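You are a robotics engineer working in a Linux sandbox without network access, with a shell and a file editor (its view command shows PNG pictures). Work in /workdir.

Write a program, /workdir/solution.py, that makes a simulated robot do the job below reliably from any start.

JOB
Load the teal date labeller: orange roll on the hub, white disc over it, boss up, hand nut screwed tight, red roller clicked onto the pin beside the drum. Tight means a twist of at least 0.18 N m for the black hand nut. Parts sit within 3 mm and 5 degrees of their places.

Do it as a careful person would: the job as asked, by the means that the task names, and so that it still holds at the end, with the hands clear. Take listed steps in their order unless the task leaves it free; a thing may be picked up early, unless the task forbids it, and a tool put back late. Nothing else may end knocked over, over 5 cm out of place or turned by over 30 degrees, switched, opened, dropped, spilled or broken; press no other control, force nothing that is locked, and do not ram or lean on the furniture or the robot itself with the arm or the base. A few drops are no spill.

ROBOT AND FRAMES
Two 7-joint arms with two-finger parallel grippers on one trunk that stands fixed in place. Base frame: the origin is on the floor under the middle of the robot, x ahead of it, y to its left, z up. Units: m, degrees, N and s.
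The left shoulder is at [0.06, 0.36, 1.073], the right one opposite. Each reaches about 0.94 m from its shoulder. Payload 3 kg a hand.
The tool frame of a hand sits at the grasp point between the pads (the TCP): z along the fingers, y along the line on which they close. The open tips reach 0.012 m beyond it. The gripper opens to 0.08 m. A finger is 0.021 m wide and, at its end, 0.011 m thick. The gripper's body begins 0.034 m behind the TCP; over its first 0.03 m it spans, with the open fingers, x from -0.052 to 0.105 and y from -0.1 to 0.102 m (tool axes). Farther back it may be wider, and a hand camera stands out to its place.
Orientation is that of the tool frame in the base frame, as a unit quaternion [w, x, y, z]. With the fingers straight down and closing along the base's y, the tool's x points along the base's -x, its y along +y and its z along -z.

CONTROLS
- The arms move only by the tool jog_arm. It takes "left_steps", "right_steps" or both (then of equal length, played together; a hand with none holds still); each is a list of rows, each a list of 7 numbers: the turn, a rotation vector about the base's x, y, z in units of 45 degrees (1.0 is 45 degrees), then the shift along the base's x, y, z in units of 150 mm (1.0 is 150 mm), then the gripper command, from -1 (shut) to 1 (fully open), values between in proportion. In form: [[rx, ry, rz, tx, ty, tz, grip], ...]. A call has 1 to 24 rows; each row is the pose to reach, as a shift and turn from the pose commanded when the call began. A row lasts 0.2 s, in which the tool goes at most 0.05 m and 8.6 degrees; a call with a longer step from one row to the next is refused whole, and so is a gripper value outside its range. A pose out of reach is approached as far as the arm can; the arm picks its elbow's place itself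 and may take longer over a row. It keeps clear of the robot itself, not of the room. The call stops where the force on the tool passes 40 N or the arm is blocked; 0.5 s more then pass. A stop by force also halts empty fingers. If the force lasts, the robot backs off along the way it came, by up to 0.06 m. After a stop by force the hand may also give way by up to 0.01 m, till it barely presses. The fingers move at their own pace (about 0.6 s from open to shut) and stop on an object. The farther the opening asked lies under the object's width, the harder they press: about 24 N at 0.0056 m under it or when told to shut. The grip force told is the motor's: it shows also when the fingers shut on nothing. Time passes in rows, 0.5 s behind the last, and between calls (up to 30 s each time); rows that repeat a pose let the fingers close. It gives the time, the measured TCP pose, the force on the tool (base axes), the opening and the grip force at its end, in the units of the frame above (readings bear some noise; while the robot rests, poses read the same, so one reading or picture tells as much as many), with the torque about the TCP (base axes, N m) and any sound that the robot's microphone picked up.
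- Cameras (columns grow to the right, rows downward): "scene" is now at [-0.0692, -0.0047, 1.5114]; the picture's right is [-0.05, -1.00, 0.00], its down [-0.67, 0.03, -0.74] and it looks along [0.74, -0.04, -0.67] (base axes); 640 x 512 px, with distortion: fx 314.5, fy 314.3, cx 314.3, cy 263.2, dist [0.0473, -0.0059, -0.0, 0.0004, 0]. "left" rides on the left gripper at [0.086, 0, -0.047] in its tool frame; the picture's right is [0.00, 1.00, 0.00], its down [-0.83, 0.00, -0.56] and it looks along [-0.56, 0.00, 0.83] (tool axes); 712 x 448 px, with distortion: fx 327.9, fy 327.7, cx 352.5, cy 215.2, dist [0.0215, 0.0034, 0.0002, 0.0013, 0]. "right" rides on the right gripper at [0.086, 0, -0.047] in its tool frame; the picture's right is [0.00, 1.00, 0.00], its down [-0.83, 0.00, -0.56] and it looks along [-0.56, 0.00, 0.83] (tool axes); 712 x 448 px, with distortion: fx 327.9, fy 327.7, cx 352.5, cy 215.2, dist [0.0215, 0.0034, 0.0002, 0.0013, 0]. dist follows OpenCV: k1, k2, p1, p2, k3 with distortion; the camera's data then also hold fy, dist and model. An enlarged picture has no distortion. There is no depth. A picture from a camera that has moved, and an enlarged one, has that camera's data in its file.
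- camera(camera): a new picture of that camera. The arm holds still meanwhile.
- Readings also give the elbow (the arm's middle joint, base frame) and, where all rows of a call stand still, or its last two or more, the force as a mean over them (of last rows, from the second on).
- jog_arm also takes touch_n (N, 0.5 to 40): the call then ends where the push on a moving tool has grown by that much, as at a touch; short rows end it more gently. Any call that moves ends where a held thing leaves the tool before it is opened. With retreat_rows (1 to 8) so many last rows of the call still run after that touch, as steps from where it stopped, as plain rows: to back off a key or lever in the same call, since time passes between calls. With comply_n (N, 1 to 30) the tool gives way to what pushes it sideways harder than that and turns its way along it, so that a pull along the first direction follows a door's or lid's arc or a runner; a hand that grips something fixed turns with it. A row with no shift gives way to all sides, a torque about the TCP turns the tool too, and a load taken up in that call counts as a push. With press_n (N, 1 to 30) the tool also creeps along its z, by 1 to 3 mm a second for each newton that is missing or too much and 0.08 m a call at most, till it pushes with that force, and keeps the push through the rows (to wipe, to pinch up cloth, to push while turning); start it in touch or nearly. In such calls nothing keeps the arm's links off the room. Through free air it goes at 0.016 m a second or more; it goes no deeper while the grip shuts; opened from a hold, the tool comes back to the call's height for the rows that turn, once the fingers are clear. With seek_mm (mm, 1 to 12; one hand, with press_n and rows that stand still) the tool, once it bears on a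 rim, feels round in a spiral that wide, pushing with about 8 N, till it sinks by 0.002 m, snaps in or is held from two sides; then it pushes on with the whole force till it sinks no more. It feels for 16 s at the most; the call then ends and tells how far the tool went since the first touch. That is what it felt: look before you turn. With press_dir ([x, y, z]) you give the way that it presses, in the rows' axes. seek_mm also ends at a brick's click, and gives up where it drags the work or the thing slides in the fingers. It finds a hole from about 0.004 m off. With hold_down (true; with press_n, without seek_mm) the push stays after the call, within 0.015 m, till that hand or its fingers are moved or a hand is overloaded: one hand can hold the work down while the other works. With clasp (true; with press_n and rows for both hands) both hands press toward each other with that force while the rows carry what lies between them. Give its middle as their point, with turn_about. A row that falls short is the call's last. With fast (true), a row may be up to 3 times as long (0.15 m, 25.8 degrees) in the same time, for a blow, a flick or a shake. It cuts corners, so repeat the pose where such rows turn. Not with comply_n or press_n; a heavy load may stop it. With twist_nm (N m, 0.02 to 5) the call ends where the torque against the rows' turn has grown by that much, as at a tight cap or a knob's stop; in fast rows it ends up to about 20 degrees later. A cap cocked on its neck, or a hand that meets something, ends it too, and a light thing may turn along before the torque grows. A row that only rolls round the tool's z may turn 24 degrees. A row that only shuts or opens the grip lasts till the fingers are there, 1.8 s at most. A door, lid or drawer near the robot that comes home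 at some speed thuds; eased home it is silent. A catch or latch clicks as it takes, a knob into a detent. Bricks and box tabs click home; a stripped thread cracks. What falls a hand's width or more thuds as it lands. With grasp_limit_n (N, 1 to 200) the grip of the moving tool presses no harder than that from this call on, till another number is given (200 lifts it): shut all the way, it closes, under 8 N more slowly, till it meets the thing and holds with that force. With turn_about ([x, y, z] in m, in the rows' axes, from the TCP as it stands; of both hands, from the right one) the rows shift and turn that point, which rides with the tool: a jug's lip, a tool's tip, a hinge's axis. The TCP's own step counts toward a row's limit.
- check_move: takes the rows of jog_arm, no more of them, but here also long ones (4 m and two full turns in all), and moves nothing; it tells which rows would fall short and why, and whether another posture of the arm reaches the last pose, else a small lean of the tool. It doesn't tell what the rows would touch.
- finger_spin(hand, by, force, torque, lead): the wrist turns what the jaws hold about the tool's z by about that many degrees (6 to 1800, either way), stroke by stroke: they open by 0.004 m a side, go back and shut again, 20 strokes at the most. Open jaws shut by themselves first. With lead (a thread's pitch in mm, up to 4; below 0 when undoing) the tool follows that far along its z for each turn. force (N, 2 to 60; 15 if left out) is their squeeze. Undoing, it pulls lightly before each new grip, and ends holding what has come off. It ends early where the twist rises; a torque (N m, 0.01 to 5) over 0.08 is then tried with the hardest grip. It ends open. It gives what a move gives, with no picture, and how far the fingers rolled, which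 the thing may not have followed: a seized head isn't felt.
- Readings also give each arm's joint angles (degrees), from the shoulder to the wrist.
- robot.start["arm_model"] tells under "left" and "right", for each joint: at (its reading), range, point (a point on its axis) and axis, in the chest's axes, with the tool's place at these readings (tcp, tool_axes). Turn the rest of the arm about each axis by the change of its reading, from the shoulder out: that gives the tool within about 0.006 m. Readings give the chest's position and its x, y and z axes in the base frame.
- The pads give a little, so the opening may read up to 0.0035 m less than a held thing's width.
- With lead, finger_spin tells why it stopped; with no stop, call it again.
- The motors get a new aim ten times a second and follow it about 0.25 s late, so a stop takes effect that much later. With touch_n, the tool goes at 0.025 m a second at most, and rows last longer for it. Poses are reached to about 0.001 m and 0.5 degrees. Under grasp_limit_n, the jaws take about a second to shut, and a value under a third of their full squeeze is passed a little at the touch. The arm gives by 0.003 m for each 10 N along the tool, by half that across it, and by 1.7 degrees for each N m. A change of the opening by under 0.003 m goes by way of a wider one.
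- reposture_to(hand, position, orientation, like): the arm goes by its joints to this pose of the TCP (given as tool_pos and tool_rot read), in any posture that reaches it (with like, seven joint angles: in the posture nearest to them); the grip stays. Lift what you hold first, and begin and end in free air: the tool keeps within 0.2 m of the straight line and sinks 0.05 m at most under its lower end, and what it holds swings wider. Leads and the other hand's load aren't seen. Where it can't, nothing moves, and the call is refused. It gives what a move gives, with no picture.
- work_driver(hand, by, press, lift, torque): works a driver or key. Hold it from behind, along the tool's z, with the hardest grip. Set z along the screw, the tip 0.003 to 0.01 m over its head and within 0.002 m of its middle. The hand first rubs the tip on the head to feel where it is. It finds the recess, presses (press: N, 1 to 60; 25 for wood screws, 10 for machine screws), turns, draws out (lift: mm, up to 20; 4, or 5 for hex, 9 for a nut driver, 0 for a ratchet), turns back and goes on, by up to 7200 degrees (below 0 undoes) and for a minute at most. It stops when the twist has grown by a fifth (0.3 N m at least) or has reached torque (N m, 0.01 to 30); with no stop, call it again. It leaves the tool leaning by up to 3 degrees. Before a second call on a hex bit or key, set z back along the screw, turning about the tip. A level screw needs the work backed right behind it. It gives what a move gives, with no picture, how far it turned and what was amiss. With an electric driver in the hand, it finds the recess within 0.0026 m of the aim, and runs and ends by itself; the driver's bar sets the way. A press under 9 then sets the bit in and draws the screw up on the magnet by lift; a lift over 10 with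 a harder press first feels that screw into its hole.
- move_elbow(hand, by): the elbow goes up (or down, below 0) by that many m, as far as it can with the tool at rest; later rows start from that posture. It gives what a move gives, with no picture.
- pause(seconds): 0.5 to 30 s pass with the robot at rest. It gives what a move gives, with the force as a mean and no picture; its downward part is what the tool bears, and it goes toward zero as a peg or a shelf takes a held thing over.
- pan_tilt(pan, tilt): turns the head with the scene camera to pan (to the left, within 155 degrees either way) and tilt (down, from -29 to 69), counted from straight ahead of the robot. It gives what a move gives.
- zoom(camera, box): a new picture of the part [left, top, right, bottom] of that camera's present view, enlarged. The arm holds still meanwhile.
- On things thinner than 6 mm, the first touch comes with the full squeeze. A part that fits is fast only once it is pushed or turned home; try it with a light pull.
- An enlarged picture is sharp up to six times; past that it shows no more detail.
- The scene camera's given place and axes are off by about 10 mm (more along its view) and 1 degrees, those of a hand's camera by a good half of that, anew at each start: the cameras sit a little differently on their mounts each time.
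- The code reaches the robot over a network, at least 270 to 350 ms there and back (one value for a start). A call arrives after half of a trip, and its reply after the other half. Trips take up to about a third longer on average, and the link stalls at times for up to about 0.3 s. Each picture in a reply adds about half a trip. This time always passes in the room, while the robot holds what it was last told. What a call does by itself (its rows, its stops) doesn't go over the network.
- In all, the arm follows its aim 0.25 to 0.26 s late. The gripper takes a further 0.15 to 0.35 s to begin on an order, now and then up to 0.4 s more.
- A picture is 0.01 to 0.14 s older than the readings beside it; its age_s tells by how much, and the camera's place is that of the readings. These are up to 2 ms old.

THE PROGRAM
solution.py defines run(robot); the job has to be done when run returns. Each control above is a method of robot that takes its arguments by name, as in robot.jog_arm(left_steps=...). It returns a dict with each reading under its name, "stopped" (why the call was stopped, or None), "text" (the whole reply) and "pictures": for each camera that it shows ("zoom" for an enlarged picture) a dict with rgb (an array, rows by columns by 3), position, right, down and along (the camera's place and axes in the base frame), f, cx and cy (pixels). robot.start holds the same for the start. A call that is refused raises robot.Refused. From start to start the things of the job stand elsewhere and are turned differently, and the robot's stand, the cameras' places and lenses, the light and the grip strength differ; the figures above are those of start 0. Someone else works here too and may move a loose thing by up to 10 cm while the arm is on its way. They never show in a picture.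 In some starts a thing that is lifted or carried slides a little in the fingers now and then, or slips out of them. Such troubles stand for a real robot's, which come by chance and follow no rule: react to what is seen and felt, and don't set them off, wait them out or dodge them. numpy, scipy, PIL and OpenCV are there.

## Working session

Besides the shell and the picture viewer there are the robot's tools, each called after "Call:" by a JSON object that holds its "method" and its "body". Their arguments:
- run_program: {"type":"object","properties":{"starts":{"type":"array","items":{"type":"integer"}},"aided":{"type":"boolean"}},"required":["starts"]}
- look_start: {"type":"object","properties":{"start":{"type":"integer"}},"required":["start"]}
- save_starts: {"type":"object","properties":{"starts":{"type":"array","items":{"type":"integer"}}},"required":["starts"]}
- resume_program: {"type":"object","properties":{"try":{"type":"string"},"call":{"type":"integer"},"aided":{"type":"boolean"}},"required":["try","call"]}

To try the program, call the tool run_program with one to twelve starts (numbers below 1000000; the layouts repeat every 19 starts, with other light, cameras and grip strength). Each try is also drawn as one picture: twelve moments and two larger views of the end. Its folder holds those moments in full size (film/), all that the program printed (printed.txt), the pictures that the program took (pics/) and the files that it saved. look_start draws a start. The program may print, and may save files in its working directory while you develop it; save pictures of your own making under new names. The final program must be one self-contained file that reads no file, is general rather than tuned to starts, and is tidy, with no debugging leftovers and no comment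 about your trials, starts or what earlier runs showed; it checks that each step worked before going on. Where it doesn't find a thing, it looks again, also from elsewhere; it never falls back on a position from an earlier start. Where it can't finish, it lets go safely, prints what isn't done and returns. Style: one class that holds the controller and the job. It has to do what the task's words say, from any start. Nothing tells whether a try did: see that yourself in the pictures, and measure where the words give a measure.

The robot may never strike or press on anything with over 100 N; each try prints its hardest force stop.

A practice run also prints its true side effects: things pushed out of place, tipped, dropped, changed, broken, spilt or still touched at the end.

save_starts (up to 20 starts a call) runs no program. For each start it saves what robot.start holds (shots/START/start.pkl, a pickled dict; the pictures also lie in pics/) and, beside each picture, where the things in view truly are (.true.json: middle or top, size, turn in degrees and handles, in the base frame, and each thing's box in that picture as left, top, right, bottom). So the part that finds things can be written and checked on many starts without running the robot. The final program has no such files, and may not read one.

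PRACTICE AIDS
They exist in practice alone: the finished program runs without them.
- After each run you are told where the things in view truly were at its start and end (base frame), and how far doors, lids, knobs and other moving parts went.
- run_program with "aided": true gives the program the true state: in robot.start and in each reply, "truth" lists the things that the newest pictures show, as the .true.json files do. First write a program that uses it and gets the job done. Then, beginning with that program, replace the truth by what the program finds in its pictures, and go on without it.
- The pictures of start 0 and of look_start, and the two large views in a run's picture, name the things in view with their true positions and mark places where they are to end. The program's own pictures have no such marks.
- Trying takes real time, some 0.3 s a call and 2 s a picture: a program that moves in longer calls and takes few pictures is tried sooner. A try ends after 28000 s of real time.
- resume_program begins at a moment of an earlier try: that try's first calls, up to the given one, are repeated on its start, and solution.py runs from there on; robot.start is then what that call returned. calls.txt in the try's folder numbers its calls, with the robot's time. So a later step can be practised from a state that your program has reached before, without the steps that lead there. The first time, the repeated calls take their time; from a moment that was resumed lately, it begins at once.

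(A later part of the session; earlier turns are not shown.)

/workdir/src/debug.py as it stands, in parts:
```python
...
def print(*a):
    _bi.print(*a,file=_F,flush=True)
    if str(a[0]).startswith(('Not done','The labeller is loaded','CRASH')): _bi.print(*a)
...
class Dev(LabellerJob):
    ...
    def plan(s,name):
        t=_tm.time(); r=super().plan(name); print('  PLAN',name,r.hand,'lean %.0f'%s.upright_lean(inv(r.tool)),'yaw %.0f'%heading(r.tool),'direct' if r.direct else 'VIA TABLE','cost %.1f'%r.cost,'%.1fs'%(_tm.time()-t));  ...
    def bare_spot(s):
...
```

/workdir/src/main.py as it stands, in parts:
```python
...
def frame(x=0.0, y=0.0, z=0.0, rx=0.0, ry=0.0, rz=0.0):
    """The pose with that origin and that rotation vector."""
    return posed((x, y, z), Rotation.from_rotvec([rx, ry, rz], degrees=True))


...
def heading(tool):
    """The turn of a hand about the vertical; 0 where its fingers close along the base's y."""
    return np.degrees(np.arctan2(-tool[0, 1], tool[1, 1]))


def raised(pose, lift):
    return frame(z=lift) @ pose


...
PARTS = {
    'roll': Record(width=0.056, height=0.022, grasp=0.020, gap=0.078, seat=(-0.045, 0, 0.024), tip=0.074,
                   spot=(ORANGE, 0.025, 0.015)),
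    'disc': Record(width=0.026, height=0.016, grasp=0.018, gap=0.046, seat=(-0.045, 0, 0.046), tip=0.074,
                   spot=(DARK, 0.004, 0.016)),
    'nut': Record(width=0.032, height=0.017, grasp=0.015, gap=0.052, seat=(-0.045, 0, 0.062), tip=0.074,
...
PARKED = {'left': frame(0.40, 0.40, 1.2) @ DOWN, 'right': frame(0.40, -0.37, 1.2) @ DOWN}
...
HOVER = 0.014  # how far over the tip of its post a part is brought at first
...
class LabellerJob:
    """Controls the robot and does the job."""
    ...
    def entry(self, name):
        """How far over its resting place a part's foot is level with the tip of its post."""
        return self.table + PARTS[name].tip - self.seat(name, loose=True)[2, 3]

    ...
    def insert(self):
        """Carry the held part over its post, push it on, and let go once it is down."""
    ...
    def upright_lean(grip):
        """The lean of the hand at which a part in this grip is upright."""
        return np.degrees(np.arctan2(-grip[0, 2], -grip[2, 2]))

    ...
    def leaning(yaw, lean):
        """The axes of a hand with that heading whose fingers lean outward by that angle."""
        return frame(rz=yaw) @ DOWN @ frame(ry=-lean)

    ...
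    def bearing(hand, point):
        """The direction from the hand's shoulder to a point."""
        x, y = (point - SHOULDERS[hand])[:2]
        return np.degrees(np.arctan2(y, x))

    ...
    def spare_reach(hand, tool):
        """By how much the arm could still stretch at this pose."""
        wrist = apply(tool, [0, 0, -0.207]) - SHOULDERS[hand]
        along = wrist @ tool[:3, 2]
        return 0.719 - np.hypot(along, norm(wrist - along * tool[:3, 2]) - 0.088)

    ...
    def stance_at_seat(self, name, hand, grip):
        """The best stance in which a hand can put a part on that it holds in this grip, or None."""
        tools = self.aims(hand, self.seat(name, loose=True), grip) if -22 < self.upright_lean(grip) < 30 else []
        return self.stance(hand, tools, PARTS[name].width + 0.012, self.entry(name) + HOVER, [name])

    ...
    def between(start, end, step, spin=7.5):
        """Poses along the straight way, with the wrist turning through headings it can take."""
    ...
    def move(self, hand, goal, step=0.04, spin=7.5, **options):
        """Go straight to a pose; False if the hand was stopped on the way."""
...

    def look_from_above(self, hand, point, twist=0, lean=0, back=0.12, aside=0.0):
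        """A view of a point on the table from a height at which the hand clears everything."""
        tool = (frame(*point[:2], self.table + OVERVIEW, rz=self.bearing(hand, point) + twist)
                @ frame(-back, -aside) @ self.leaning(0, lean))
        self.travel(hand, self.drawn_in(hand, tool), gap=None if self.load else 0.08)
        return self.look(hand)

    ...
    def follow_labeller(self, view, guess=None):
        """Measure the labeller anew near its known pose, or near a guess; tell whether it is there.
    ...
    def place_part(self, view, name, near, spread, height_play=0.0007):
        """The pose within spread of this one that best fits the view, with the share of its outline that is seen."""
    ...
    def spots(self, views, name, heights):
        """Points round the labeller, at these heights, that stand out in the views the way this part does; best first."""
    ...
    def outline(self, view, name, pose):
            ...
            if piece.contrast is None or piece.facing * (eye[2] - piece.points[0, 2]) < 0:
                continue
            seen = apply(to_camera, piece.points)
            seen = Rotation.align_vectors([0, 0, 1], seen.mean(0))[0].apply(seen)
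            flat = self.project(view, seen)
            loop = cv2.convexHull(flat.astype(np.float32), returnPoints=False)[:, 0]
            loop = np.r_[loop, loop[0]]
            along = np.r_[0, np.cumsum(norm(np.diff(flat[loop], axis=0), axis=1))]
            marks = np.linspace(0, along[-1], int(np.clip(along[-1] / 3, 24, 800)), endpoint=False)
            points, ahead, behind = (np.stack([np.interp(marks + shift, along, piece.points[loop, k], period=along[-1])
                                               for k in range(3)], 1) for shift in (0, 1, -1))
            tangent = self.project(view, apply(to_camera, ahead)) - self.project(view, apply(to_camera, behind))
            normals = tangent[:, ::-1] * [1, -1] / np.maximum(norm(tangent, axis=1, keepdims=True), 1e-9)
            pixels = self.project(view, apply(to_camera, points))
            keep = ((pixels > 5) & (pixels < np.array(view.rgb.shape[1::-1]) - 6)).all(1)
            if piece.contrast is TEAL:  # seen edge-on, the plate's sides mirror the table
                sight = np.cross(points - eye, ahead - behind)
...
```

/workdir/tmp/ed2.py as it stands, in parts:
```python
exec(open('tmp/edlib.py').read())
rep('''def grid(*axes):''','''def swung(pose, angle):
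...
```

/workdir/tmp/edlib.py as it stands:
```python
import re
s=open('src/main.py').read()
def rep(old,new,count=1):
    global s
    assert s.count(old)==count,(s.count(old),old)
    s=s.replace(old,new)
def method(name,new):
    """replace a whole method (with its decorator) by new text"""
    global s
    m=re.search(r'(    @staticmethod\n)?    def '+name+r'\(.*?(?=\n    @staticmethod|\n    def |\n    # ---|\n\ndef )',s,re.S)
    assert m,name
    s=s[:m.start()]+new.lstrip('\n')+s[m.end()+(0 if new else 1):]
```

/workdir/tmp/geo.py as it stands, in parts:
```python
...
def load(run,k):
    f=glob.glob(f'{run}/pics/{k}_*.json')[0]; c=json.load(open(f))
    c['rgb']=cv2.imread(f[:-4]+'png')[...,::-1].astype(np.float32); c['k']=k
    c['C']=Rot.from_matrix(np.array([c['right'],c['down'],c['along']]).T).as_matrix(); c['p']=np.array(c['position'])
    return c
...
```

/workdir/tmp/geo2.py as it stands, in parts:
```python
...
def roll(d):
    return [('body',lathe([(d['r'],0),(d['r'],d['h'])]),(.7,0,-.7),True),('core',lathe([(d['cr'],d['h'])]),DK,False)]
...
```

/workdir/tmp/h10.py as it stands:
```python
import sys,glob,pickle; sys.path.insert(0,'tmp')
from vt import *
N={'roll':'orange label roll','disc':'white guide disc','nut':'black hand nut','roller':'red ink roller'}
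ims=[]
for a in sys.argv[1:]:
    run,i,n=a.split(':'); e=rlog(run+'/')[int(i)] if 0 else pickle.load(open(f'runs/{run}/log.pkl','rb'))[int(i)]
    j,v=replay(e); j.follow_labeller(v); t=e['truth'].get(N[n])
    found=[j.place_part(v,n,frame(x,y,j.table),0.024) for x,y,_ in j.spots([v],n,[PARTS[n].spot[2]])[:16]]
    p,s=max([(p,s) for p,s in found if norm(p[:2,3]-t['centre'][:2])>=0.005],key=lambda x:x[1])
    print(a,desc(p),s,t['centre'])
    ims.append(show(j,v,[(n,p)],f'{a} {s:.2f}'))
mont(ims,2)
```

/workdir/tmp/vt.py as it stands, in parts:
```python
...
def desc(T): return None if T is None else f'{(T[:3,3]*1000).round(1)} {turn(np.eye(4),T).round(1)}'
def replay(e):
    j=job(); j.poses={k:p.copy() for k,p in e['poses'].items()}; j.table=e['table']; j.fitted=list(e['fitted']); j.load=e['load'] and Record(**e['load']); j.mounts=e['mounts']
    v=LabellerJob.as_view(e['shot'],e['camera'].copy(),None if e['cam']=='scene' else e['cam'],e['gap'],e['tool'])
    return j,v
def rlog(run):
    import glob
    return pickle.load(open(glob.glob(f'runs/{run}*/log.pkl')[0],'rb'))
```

View /workdir/tmp/m.png

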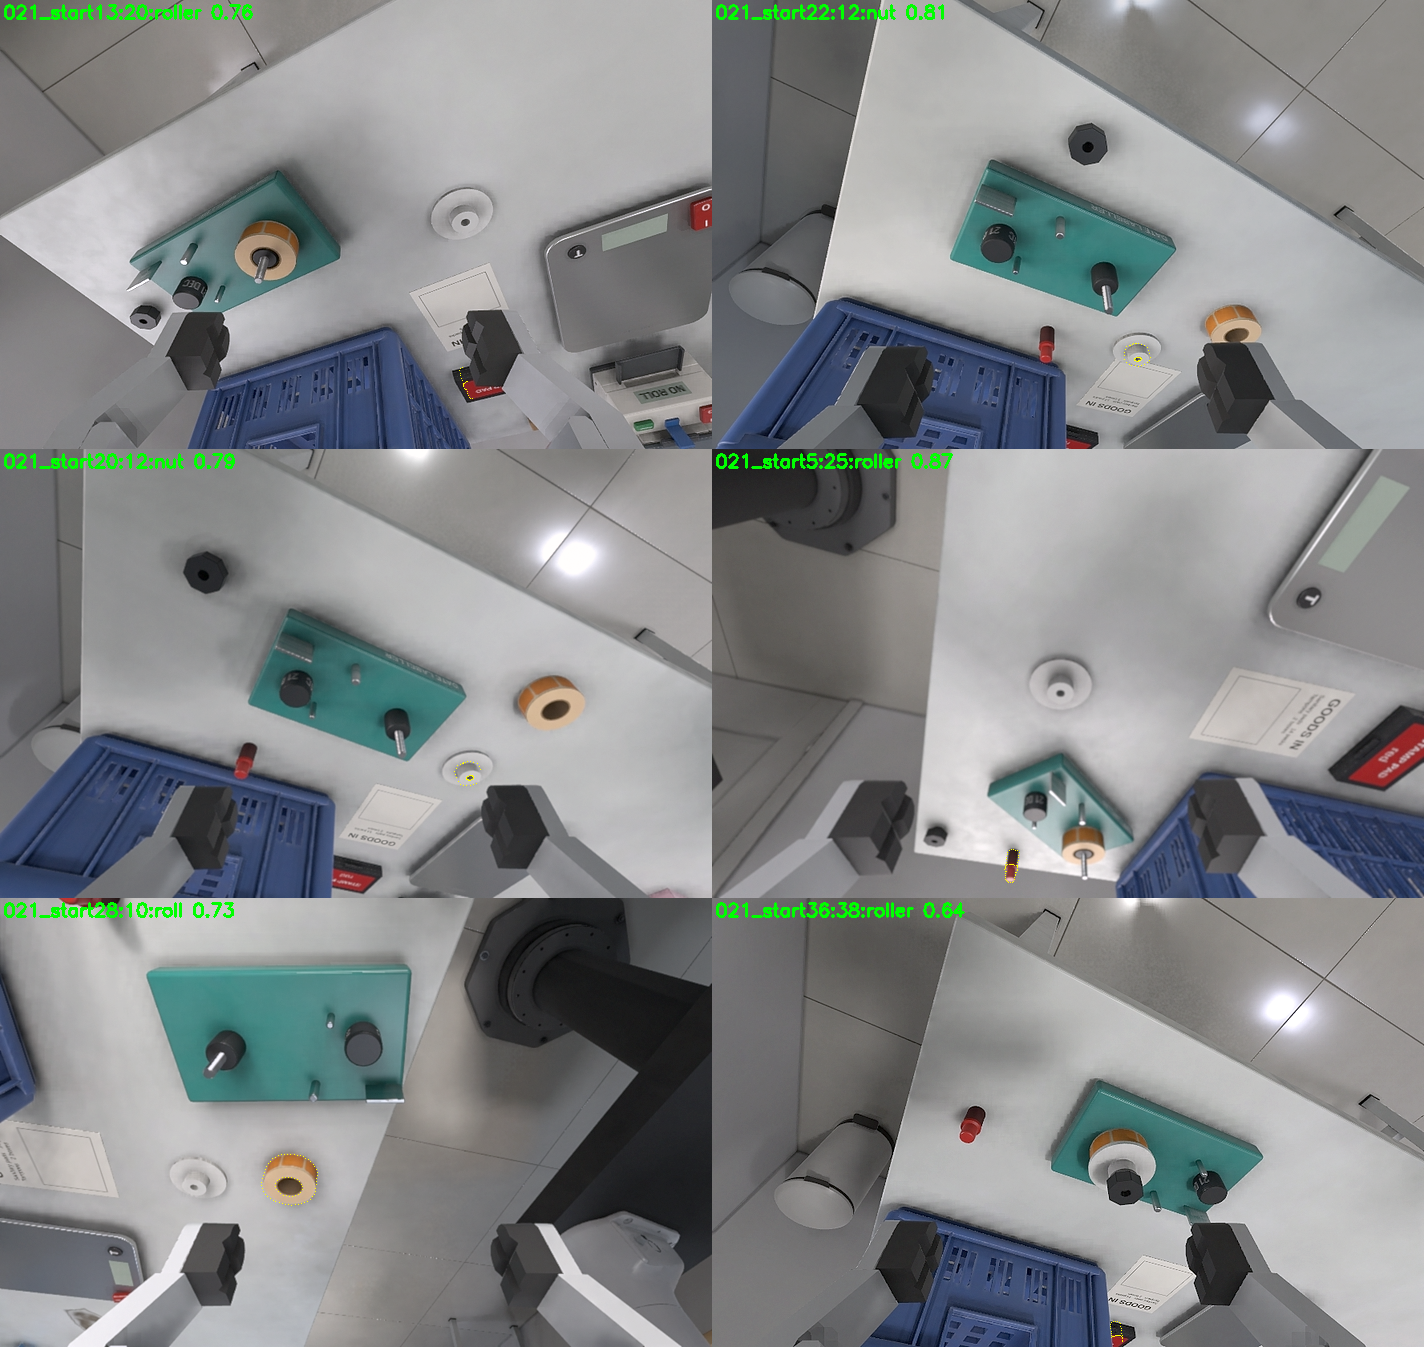

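```bash
cd /workdir && cat > tmp/e1.py <<'EOF'
exec(open('tmp/edlib.py').read())
rep("""            marks = np.linspace(0, along[-1], int(np.clip(along[-1] / 3, 24, 800)), endpoint=False)""",
"""            count = int(np.clip(along[-1] / 3, 8 if piece.facing else 24, 800))
            marks = np.linspace(0, along[-1], count, endpoint=False)""")
open('src/main.py','w').write(s)
EOF
python3 tmp/e1.py; cat > tmp/h9.py <<'EOF'
import sys,glob,pickle; sys.path.insert(0,'tmp')
from vt import *
import main_v2
N={'roll':'orange label roll','disc':'white guide disc','nut':'black hand nut','roller':'red ink roller'}
res={}
for f in sorted(glob.glob('runs/021*/log.pkl')+glob.glob('runs/018*/log.pkl')):
    log=pickle.load(open(f,'rb'))
    for i,e in enumerate(log):
        if e['who']=='look_from_above' and 'crate' in e['poses'] and i>11:
            j,v=replay(e); j.follow_labeller(v)
            for n in ('roll','disc','nut','roller'):
                t=e['truth'].get(N[n])
                if n in e['fitted'] or not t or t['tilt']>5: continue
                found=[j.place_part(v,n,frame(x,y,j.table),0.008 if n=='disc' else 0.024) for x,y,_ in j.spots([v],n,[PARTS[n].spot[2]])[:16]]
                good=max([s for p,s in found if norm(p[:2,3]-t['centre'][:2])<0.009],default=0); bad=max([s for p,s in found if norm(p[:2,3]-t['centre'][:2])>=0.009],default=0)
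                r=[good,bad]
                res.setdefault(n,[]).append(r)
                if 0.5<good<.85 or bad>0.6: print(f.split('/')[1],i,n,np.round(r,2))
for n,r in res.items():
    r=np.array(r); print(n,len(r),'found',(r[:,0]>.7).sum(),(r[:,0]>.8).sum(),'median',np.median(r[r[:,0]>.7],0).round(2),'max bad',r[:,1].max(0).round(2))
EOF
time python3 tmp/h9.py
```

```text
018_start12 20 disc [0.83 0.5 ]
018_start15 14 disc [0.72 0.34]
018_start15 22 disc [0.77 0.42]
018_start17 19 disc [0.85 0.47]
018_start23 20 disc [0.82 0.46]
018_start23 20 roller [0.95 0.71]
018_start30 19 disc [0.88 0.62]
018_start30 19 roller [0.  0.7]
021_start13 20 roller [0.   0.71]
021_start15 12 disc [0.52 0.39]
021_start15 14 disc [0.8  0.35]
021_start15 22 disc [0.74 0.75]
021_start19 20 disc [0.83 0.44]
021_start19 20 nut [0.7  0.44]
021_start19 28 roller [0.8  0.29]
021_start20 12 nut [1.   0.61]
021_start22 12 disc [0.82 0.39]
021_start22 12 nut [1.   0.79]
021_start22 15 disc [0.81 0.42]
021_start22 18 disc [0.82 0.42]
021_start37 12 nut [1.   0.61]
021_start37 20 nut [0.83 0.58]
021_start49 16 disc [0.85 0.  ]
021_start49 17 disc [0.8  0.41]
021_start5 25 disc [0.84 0.31]
021_start5 25 nut [0.84 0.29]
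021_start6 15 disc [0.89 0.67]
021_start6 16 disc [0.7  0.47]
021_start6 20 disc [0.7  0.42]
roll 26 found 26 26 median [1. 0.] max bad 0.12
disc 62 found 59 54 median [0.9  0.41] max bad 0.75
nut 88 found 81 81 median [1.   0.41] max bad 0.79
roller 171 found 152 151 median [0.98 0.12] max bad 0.71
real	1m40.235s
user	1m37.433s
sys	0m3.896s
```

```bash
cd /workdir && sed -i 's/,0.024) for x/,0.008 if n=="disc" else 0.024) for x/; s/>=0.005/>=0.009/' tmp/h10.py; python3 tmp/h10.py 021_start15:22:disc 021_start6:15:disc 018_start30:19:disc 021_start6:16:disc
```

```text
021_start15:22:disc [659.7 -87.  850.3] [0. 0. 0.] 0.75 [0.619, 0.062, 0.858]
021_start6:15:disc [ 683.6 -157.9  850.2] [0. 0. 0.] 0.6666666666666666 [0.764, -0.033, 0.858]
018_start30:19:disc [821.1  -0.5 851.6] [0. 0. 0.] 0.625 [0.77, 0.218, 0.858]
021_start6:16:disc [887.7  78.6 850.4] [0. 0. 0.] 0.47368421052631576 [0.764, -0.033, 0.858]
```

View /workdir/tmp/m.png

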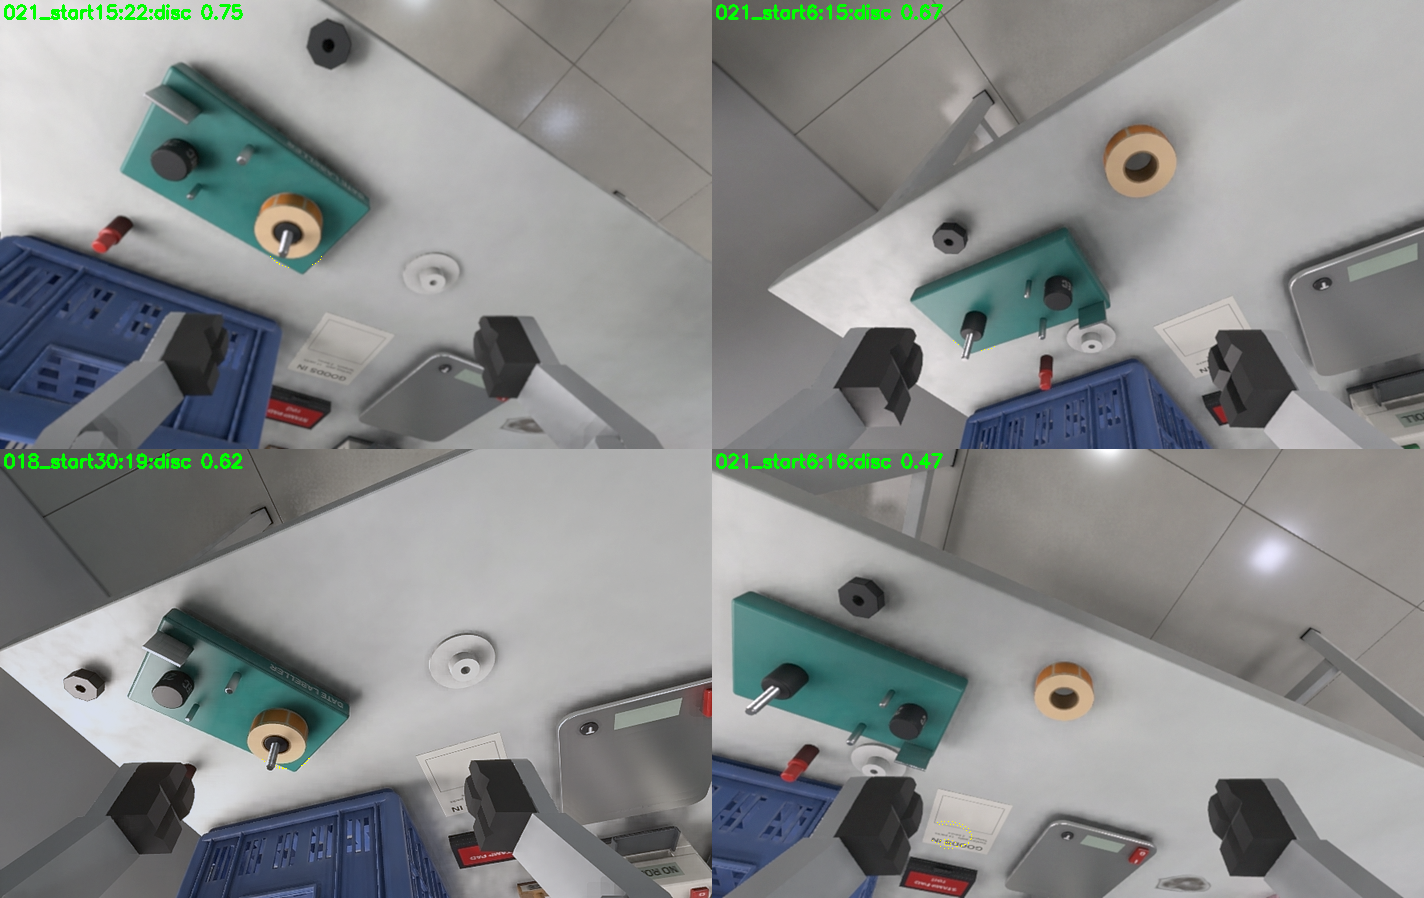

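```bash
cd /workdir && grep "out of reach" runs/021_start49/debug.txt | sed -e 's/ F\[.*{.left hand out/ {/' | cut -c1-330 | head -12; grep -c "out of reach" runs/02*/debug.txt runs/018*/debug.txt | grep -v ':0'; cat > tmp/r1.py <<'EOF'
import sys,glob,pickle; sys.path.insert(0,'tmp')
from vt import *
log=rlog('021_start49')
for i in (37,38,39,40,41,42,43,45):
    e=log[i]; j,v=replay(e); j.bare=np.unpackbits(e['bare'])[:j.bare.size].reshape(j.bare.shape)
    g=j.load.grip; st=j.stance_at_seat('nut','left',g)
    goal=raised(st.tool,j.entry('nut')+HOVER)
    print(i,'tool',desc(v.tool),'yaw %.0f'%heading(v.tool),'lean %.1f'%j.upright_lean(inv(v.tool)),'spare %.4f'%j.spare_reach('left',v.tool),'| needed %.1f'%j.upright_lean(g),'goal yaw %.0f'%heading(goal),'spare %.4f'%j.spare_reach('left',goal),[round(1000*j.spare_reach('left',p)) for p in j.between(v.tool,goal,0.02)])
EOF
python3 tmp/r1.py; python3 - <<'EOF'
import pickle,glob
f=glob.glob('/workdir/shots/*/start.pkl')[0]; s=pickle.load(open(f,'rb'))
for k,v in s['arm_model']['left'].items(): print(k,v)
EOF
```

```text
   c133 t255.8 l n17  at [767.4  28.5 954.4] yaw -55 err [ 0.8  2.2 -0.7] 71.7 { of reach, approached as far as the arm can': 'row 6 (row 6: the arm is stretched; short by 0.002 m and 6.0 degrees)'}
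   c134 t257.1 l n12  at [764.4  29.3 954.2] yaw -61 err [-2.2  3.   0.4] 65.6 { of reach, approached as far as the arm can': 'row 2 (row 2: the arm is stretched; short by 0.003 m and 6.0 degrees)'}
   c137 t260.6 l n11  at [760.4  31.5 955.2] yaw -77 err [-6.6  4.  -0.1] 57.8 { of reach, approached as far as the arm can': 'row 3 (row 3: joint 4 at its end (1 is at the shoulder); short by 0.002 m and 3.0 degrees)'}
   c138 t261.9 l n8  at [763.2  30.1 956.2] yaw -85 err [-3.8  2.6  0.9] 50.5 { of reach, approached as far as the arm can': 'row 2 (row 2: joint 4 at its end (1 is at the shoulder); short by 0.001 m and 7.0 degrees)'}
   c140 t263.9 l n7 {'touch_n': 4} at [765.   28.7 955.6] yaw -92 err [-2.3  1.1  6.9] 43.2 { of reach, approached as far as the arm can': 'row 2 (row 2: joint 4 at its end (1 is at the shoulder); short by 0.002 m and 7.0 degrees)'}
   c142 t265.8 l n7 {'touch_n': 4} at [767.7  27.5 953.9] yaw -98 err [-0.6 -1.2  9. ] 37.2 { of reach, approached as far as the arm can': 'row 2 (row 2: joint 4 at its end (1 is at the shoulder); short by 0.002 m and 6.0 degrees)'}
   c144 t269.3 l n11  at [771.2  26.  955.5] yaw -52 err [ 1.6 -0.5  0. ] 26.7 { of reach, approached as far as the arm can': 'row 8 (row 8: joint 4 at its end (1 is at the shoulder); short by 0.001 m and 7.0 degrees)'}
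   c145 t270.6 l n5  at [772.9  25.8 955.8] yaw -47 err [ 3.3 -0.7  0.3] 21.7 { of reach, approached as far as the arm can': 'row 2 (row 2: joint 4 at its end (1 is at the shoulder); short by 0.002 m and 5.0 degrees)'}
   c147 t273.2 l n4 {'touch_n': 4} at [774.6  24.  953.2] yaw -41 err [ 5.4 -2.6  4.5] 16.4 { of reach, approached as far as the arm can': 'row 2 (row 2: joint 4 at its end (1 is at the shoulder); short by 0.004 m and 6.0 degrees)'}
   c149 t274.9 l n3 {'touch_n': 4} at [776.   24.5 952.4] yaw -39 err [ 6.1 -1.6  9.1] 13.8 { of reach, approached as far as the arm can': 'row 1 (row 1: joint 4 at its end (1 is at the shoulder); short by 0.003 m and 3.0 degrees)'}
   c151 t276.8 l n6 {'touch_n': 4} at [776.   23.8 949.6] yaw -36 err [ 5.9 -2.6 12.3] 11.5 { of reach, approached as far as the arm can': 'row 2 (row 2: joint 4 at its end (1 is at the shoulder); short by 0.004 m and 2.0 degrees)'}
   c156 t289.8 l n18  at [773.7  25.8 948.9] yaw 0 err [ 3.9 -6.  -0.9] 75.0 { of reach, approached as far as the arm can': 'row 7 (row 7: the arm is stretched; short by 0.002 m and 6.0 degrees)'}
runs/021_start49/debug.txt:12
37 tool [763.1  29.8 954. ] [ -87.9 -149.7   -5.8] yaw -61 lean -7.4 spare 0.0018 | needed -20.8 goal yaw -125 spare 0.0326 [0, -1, -2, -1, 1, 4, 8, 13, 18, 25, 33]
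38 tool [761.7  30.8 956. ] [-117.5 -129.    -7.2] yaw -85 lean -7.1 spare 0.0116 | needed -5.3 goal yaw -135 spare 0.0292 [15, 18, 20, 23, 25, 28, 29]
39 tool [763.4  29.6 955.6] [-126.  -121.5   -7.1] yaw -92 lean -6.7 spare 0.0131 | needed -5.3 goal yaw -140 spare 0.0305 [16, 19, 22, 24, 27, 29, 30]
40 tool [766.   28.4 954. ] [-132.6 -115.2   -6.9] yaw -98 lean -6.2 spare 0.0134 | needed -3.3 goal yaw -25 spare 0.0071 [11, 10, 8, 7, 7, 6, 6, 6, 6, 7, 7]
41 tool [772.2  26.2 955.3] [ -70.7 -164.6    0.6] yaw -47 lean -0.7 spare 0.0115 | needed 2.7 goal yaw -25 spare 0.0274 [15, 19, 23, 27]
42 tool [774.5  24.3 953.8] [ -63.2 -168.2    1.2] yaw -41 lean -0.1 spare 0.0110 | needed 3.0 goal yaw -25 spare 0.0289 [17, 23, 29]
43 tool [775.7  24.7 952.8] [ -59.5 -169.6    1.2] yaw -39 lean -0.0 spare 0.0104 | needed 2.4 goal yaw -25 spare 0.0257 [15, 21, 26]
45 tool [771.2  33.4 949.7] [ 101.6 -132.3   15.5] yaw 75 lean -16.3 spare 0.0310 | needed -16.3 goal yaw 75 spare 0.0316 [32]
at [7.8, -8.82, 6.25, 123.31, 1.05, 65.46, 13.53]
range [[-164.0, 164.0], [-99.0, 99.0], [-164.0, 164.0], [6.0, 174.0], [-164.0, 164.0], [-33.0, 179.0], [-209.0, 119.0]]
point [[0.06, 0.36, 0.0], [0.06, 0.36, 0.0], [0.012, 0.3666, 0.3123], [0.0911, 0.3467, 0.3248], [0.4636, 0.2554, 0.2404], [0.4636, 0.2554, 0.2404], [0.5492, 0.2348, 0.1334]]
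axis [[0.0, 0.0, -1.0], [0.1356, 0.9908, 0.0], [0.1519, -0.0208, -0.9882], [0.2415, 0.9703, 0.0167], [-0.8844, 0.213, 0.4154], [0.2341, 0.9722, 0.0], [0.0001, 0.0, 1.0]]
slides [False, False, False, False, False, False, False]
tcp [0.5492, 0.2348, 0.0334]
tool_axes [[-1.0, 0.0002, 0.0001], [0.0002, 1.0, 0.0], [-0.0001, 0.0, -1.0]]
```

```bash
cd /workdir && sed -n 130,138p runs/021_start49/calls.txt | cut -c1-150; cat > solution.py <<'EOF'
import numpy as np
def show(tag,r): print(tag, r.get('left_tool_pos'), r.get('left_tool_rot'), r.get('left_joint angles'), r.get('stopped'), [(k,v) for k,v in r.items() if 'reach' in k])
def run(robot):
    s=robot.start; show('start',s)
    r=robot.jog_arm(left_steps=[[0,0,0,0,0,0.1*k,-1] for k in range(1,6)]); show('up',r)
    r=robot.jog_arm(left_steps=[[0,0,0,-0.1*k,0.04*k,0,-1] for k in range(1,6)]); show('in',r)
    p=np.array(r['left_tool_pos'])+[-0.03,0.015,0]
    try:
        r=robot.reposture_to(hand='left',position=p.tolist(),orientation=r['left_tool_rot']); show('rep',r); print(r['text'][:300])
    except robot.Refused as e: print('refused',e)
    like=list(r['left_joint angles']); like[3]=60
    try:
        r=robot.reposture_to(hand='left',position=p.tolist(),orientation=r['left_tool_rot'],like=like); show('rep like',r)
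    except robot.Refused as e: print('refused',e)
    r=robot.jog_arm(left_steps=[[0,0,0,-0.1*k,0.04*k,0,-1] for k in range(1,6)]); show('in',r)
EOF
```

```text
130 249.4 s jog_arm
131 252.2 s jog_arm
132 252.6 s zoom
133 255.8 s jog_arm
134 257.1 s jog_arm
135 257.5 s zoom
136 259.2 s jog_arm
137 260.6 s jog_arm
138 261.9 s jog_arm
```

Call:
{"method": "resume_program", "body": {"try": "021_start49", "call": 138}}

```text
start 49: the program ran to its end; ended at 269 s after 5 calls; force stops 0; side effects: dl nut is still touched; picture: runs/022_start49/film.png
truly, at the start (base frame, m): date labeller middle [0.731, 0.002, 0.887], turned -147.0 degrees; orange label roll middle [0.659, 0.188, 0.861], turned 155.0 degrees; white guide disc middle [0.77, 0.218, 0.858], turned -100.0 degrees; black hand nut middle [0.658, -0.134, 0.858], turned -67.0 degrees; red ink roller middle [0.81, -0.129, 0.87], turned -148.0 degrees
truly, at the end (base frame, m): date labeller middle [0.731, 0.002, 0.887], turned -147.0 degrees; orange label roll middle [0.769, 0.026, 0.885], turned 159.0 degrees; white guide disc middle [0.769, 0.025, 0.904], turned -114.0 degrees; black hand nut middle [0.591, 0.1, 1.019], turned 142.0 degrees; red ink roller middle [0.81, -0.129, 0.87], turned -148.0 degrees; bench scale tare button middle [0.889, 0.325, 0.869], slid to -0.0 (shut 0.0, open 0.002); goods-in card middle [0.955, 0.195, 0.85], turned -87.0 degrees
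truly, parts that move: bench scale tare button slides from 0 (shut) to 2 (open) mm: -0 at the start, -0 to -0 on the way, -0 at the end; scale power switch turns from -9 (shut) to 9 (open) degrees: -9 at the start, -9 to -9 on the way, -9 at the end; ink pad lid turns from 0 (shut) to 175 (open) degrees: -0 at the start, -0 to -0 on the way, -0 at the end; print key slides from 0 (shut) to 3 (open) mm: -0 at the start, -0 to -0 on the way, -0 at the end
start [0.7722, 0.0248, 0.9555] [0.042, 0.976, -0.203, 0.058] [4.9, 51.6, 31.6, 65.8, -24.1, 61.3, -168.7] None []
up [0.774, 0.024, 1.0299] [0.042, 0.976, -0.203, 0.058] [6.2, 49.2, 32.7, 58.5, -22.6, 70.3, -169.9] None []
in [0.6985, 0.0537, 1.0294] [0.042, 0.976, -0.203, 0.059] [-6.8, 31.7, 39.3, 90.0, -19.7, 57.8, -167.2] None []
rep [0.6689, 0.0693, 1.0295] [0.043, 0.976, -0.203, 0.059] [-11.0, 25.5, 41.3, 99.3, -16.7, 54.2, -168.2] None []
time: 265.4
left_tool_pos: [0.6689, 0.0693, 1.0295]
left_tool_rot: [0.043, 0.976, -0.203, 0.059]
left_force: [0.1, -0.8, 0.0]
left_wrist_torque: [0.02, 0.02, 0.03]
left_finger_gap: 0.0304
left_grip_force: 22.2
left_joint angles: [-11.0, 25.5, 41.3, 99.3, -16.7, 54.2, -168.2]
left_elbow: [0.2569, 0.3
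rep like [0.669, 0.0692, 1.0295] [0.043, 0.976, -0.203, 0.058] [-22.9, 32.5, 56.9, 98.5, -28.6, 57.3, -161.3] None []
in [0.5936, 0.0998, 1.0291] [0.043, 0.977, -0.203, 0.058] [-40.6, 17.2, 69.2, 118.4, -17.4, 48.7, -166.1] None []
```

```bash
cd /workdir && cp src/main.py solution.py && cat >> solution.py <<'EOF'
def run(robot):
    j=LabellerJob(robot); last={}
    on=j.note
    def note(r): on(r); last['r']=r
    j.note=note
    def show(tag):
        r=last['r']; print(tag, r['left_tool_pos'], 'spare %.4f'%j.spare_reach('left',j.tools['left']), r['left_joint angles'], [v[:70] for k,v in r.items() if 'reach' in k])
    j.move('right',PARKED['right'])
    def at(spare,yaw,lean):
        T=frame(1.0,0.0,1.12)@j.leaning(yaw,lean); out=frame(rz=j.bearing('left',T[:3,3]))[:3,0]
        while j.spare_reach('left',T)<spare: T=frame(*-0.0005*out)@T
        return T
    for k,(sp,yaw,lean) in enumerate([(0.0,-26,-20),(-0.003,-26,-20),(-0.01,-26,0),(0.001,-26,0),(-0.003,0,10)]):
        j.move('left',at(0.05,yaw,lean)); j.move('left',at(sp,yaw,lean),step=0.02); show(f'out{k}')
        j.move('left',at(sp,yaw-40,lean),step=0.02); show('twist')
        j.move('left',at(0.03,yaw-80,lean),step=0.02); show('back')
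        if last['r']['left_joint angles'][3]<27:
            goal=at(0.04,yaw-40,lean); like=list(last['r']['left_joint angles']); like[3]=60
            q=np.roll(Rotation.from_matrix(goal[:3,:3]).as_quat(),1)
            try:
                j.note(robot.reposture_to(hand='left',position=goal[:3,3].tolist(),orientation=q.tolist(),like=like)); show('REPOSTURE')
            except robot.Refused as e: print('refused',e)
EOF
```

```text
(no output)
```

Call:
{"method": "run_program", "body": {"starts": [0], "aided": true}}

```text
start 0: the program ran to its end; ended at 51 s after 22 calls; force stops 0; side effects: none; picture: runs/023_start0/film.png
truly, at the start (base frame, m): date labeller middle [0.634, -0.038, 0.887], turned 14.0 degrees; orange label roll middle [0.583, 0.153, 0.861], turned 45.0 degrees; white guide disc middle [0.704, 0.151, 0.858], turned -52.0 degrees; black hand nut middle [0.658, -0.21, 0.858], turned 68.0 degrees; red ink roller middle [0.721, -0.152, 0.87], turned -10.0 degrees; bench scale tare button middle [0.789, 0.275, 0.869], slid to -0.0 (shut 0.0, open 0.002)
truly, at the end (base frame, m): date labeller middle [0.634, -0.038, 0.887], turned 14.0 degrees; orange label roll middle [0.583, 0.153, 0.861], turned 45.0 degrees; white guide disc middle [0.704, 0.151, 0.858], turned -52.0 degrees; black hand nut middle [0.658, -0.21, 0.858], turned 68.0 degrees; red ink roller middle [0.721, -0.152, 0.87], turned -10.0 degrees; goods-in card middle [0.855, 0.145, 0.85], turned -87.0 degrees; bench scale tare button middle [0.789, 0.275, 0.869], slid to -0.0 (shut 0.0, open 0.002); ink pad lid middle [1.013, 0.145, 0.866], turned to -0.0 degrees (shut 0.0, open 175.0); red ink pad middle [1.016, 0.145, 0.857], turned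 -90.0 degrees; bench scale middle [0.875, 0.33, 0.859], turned -90.0 degrees; picking crate middle [1.025, -0.095, 0.935], turned 0.0 degrees; scale power switch middle [0.789, 0.388, 0.872], turned to -9.0 degrees (shut -9.0, open 9.0); print key middle [1.088, 0.304, 0.928], slid to -0.0 (shut 0.0, open 0.003)
truly, parts that move: bench scale tare button slides from 0 (shut) to 2 (open) mm: -0 at the start, -0 to -0 on the way, -0 at the end; scale power switch turns from -9 (shut) to 9 (open) degrees: -9 at the start, -9 to -9 on the way, -9 at the end; ink pad lid turns from 0 (shut) to 175 (open) degrees: -0 at the start, -0 to -0 on the way, -0 at the end; print key slides from 0 (shut) to 3 (open) mm: -0 at the start, -0 to -0 on the way, -0 at the end; printer lid latch slides from 0 (shut) to 7 (open) mm: -0 at the start, -0 to -0 on the way, -0 at the end
out0 [0.6929, 0.1196, 1.1196] spare 0.0020 [17.6, 47.9, 9.6, 36.7, -8.1, 115.4, -3.0] []
twist [0.6973, 0.1177, 1.1188] spare -0.0002 [20.4, 54.8, 8.1, 24.4, -11.6, 120.4, -13.9] ['row 2 (row 2: the arm is stretched; short by 0.004 m and 3.0 degrees)']
back [0.7349, 0.1014, 1.1206] spare 0.0279 [28.0, 36.8, -2.5, 58.7, -18.2, 88.5, -79.1] []
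out1 [0.6946, 0.1162, 1.1188] spare -0.0005 [24.3, 53.2, -8.5, 27.2, 4.2, 119.5, -6.9] []
twist [0.695, 0.1157, 1.1185] spare -0.0004 [24.5, 54.2, -8.5, 25.6, 3.2, 120.0, -10.3] ['row 1 (row 1: the arm is stretched; short by 0.004 m and 3.0 degrees)']
back [0.7349, 0.1018, 1.1207] spare 0.0277 [31.3, 37.1, -8.1, 58.6, -15.0, 88.2, -80.2] []
out2 [0.7714, 0.0872, 1.1169] spare 0.0004 [24.9, 53.6, -12.5, 29.9, 10.2, 97.1, -7.7] ['row 4 (row 4: the arm is stretched; short by 0.01 m and 0.0 degrees)']
twist [0.7713, 0.0861, 1.1179] spare 0.0002 [23.5, 56.5, -9.3, 24.0, 8.0, 99.5, -16.8] ['row 2 (row 2: the arm is stretched; short by 0.003 m and 3.0 degrees)']
back [0.7398, 0.0995, 1.1213] spare 0.0297 [20.9, 35.3, 0.3, 60.2, -0.5, 84.5, -85.0] []
out3 [0.767, 0.0878, 1.12] spare 0.0023 [24.4, 49.2, -8.5, 36.9, 6.4, 94.3, -7.1] []
twist [0.7702, 0.0902, 1.1198] spare 0.0002 [21.9, 51.7, -3.3, 32.3, 2.9, 96.2, -46.0] []
back [0.74, 0.0995, 1.12] spare 0.0314 [21.7, 34.9, -1.1, 61.1, 0.4, 83.7, -85.1] []
out4 [0.8065, 0.0729, 1.1203] spare -0.0005 [25.9, 55.0, -12.6, 29.5, 7.1, 86.5, 19.5] ['row 3 (row 3: the arm is stretched; short by 0.004 m and 0.0 degrees)']
twist [0.8076, 0.0747, 1.1188] spare 0.0008 [21.3, 59.7, -5.1, 20.6, 7.6, 90.2, -20.2] []
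back [0.7875, 0.0802, 1.1206] spare 0.0110 [18.9, 66.5, 4.0, 6.6, 2.7, 99.6, -39.3] ['row 4 (row 4: joint 4 at its end (1 is at the shoulder); short by 0.01']
REPOSTURE [0.7674, 0.0895, 1.1205] spare 0.0393 [1.3, 36.9, 29.4, 64.7, -15.0, 72.8, -12.7] []
```

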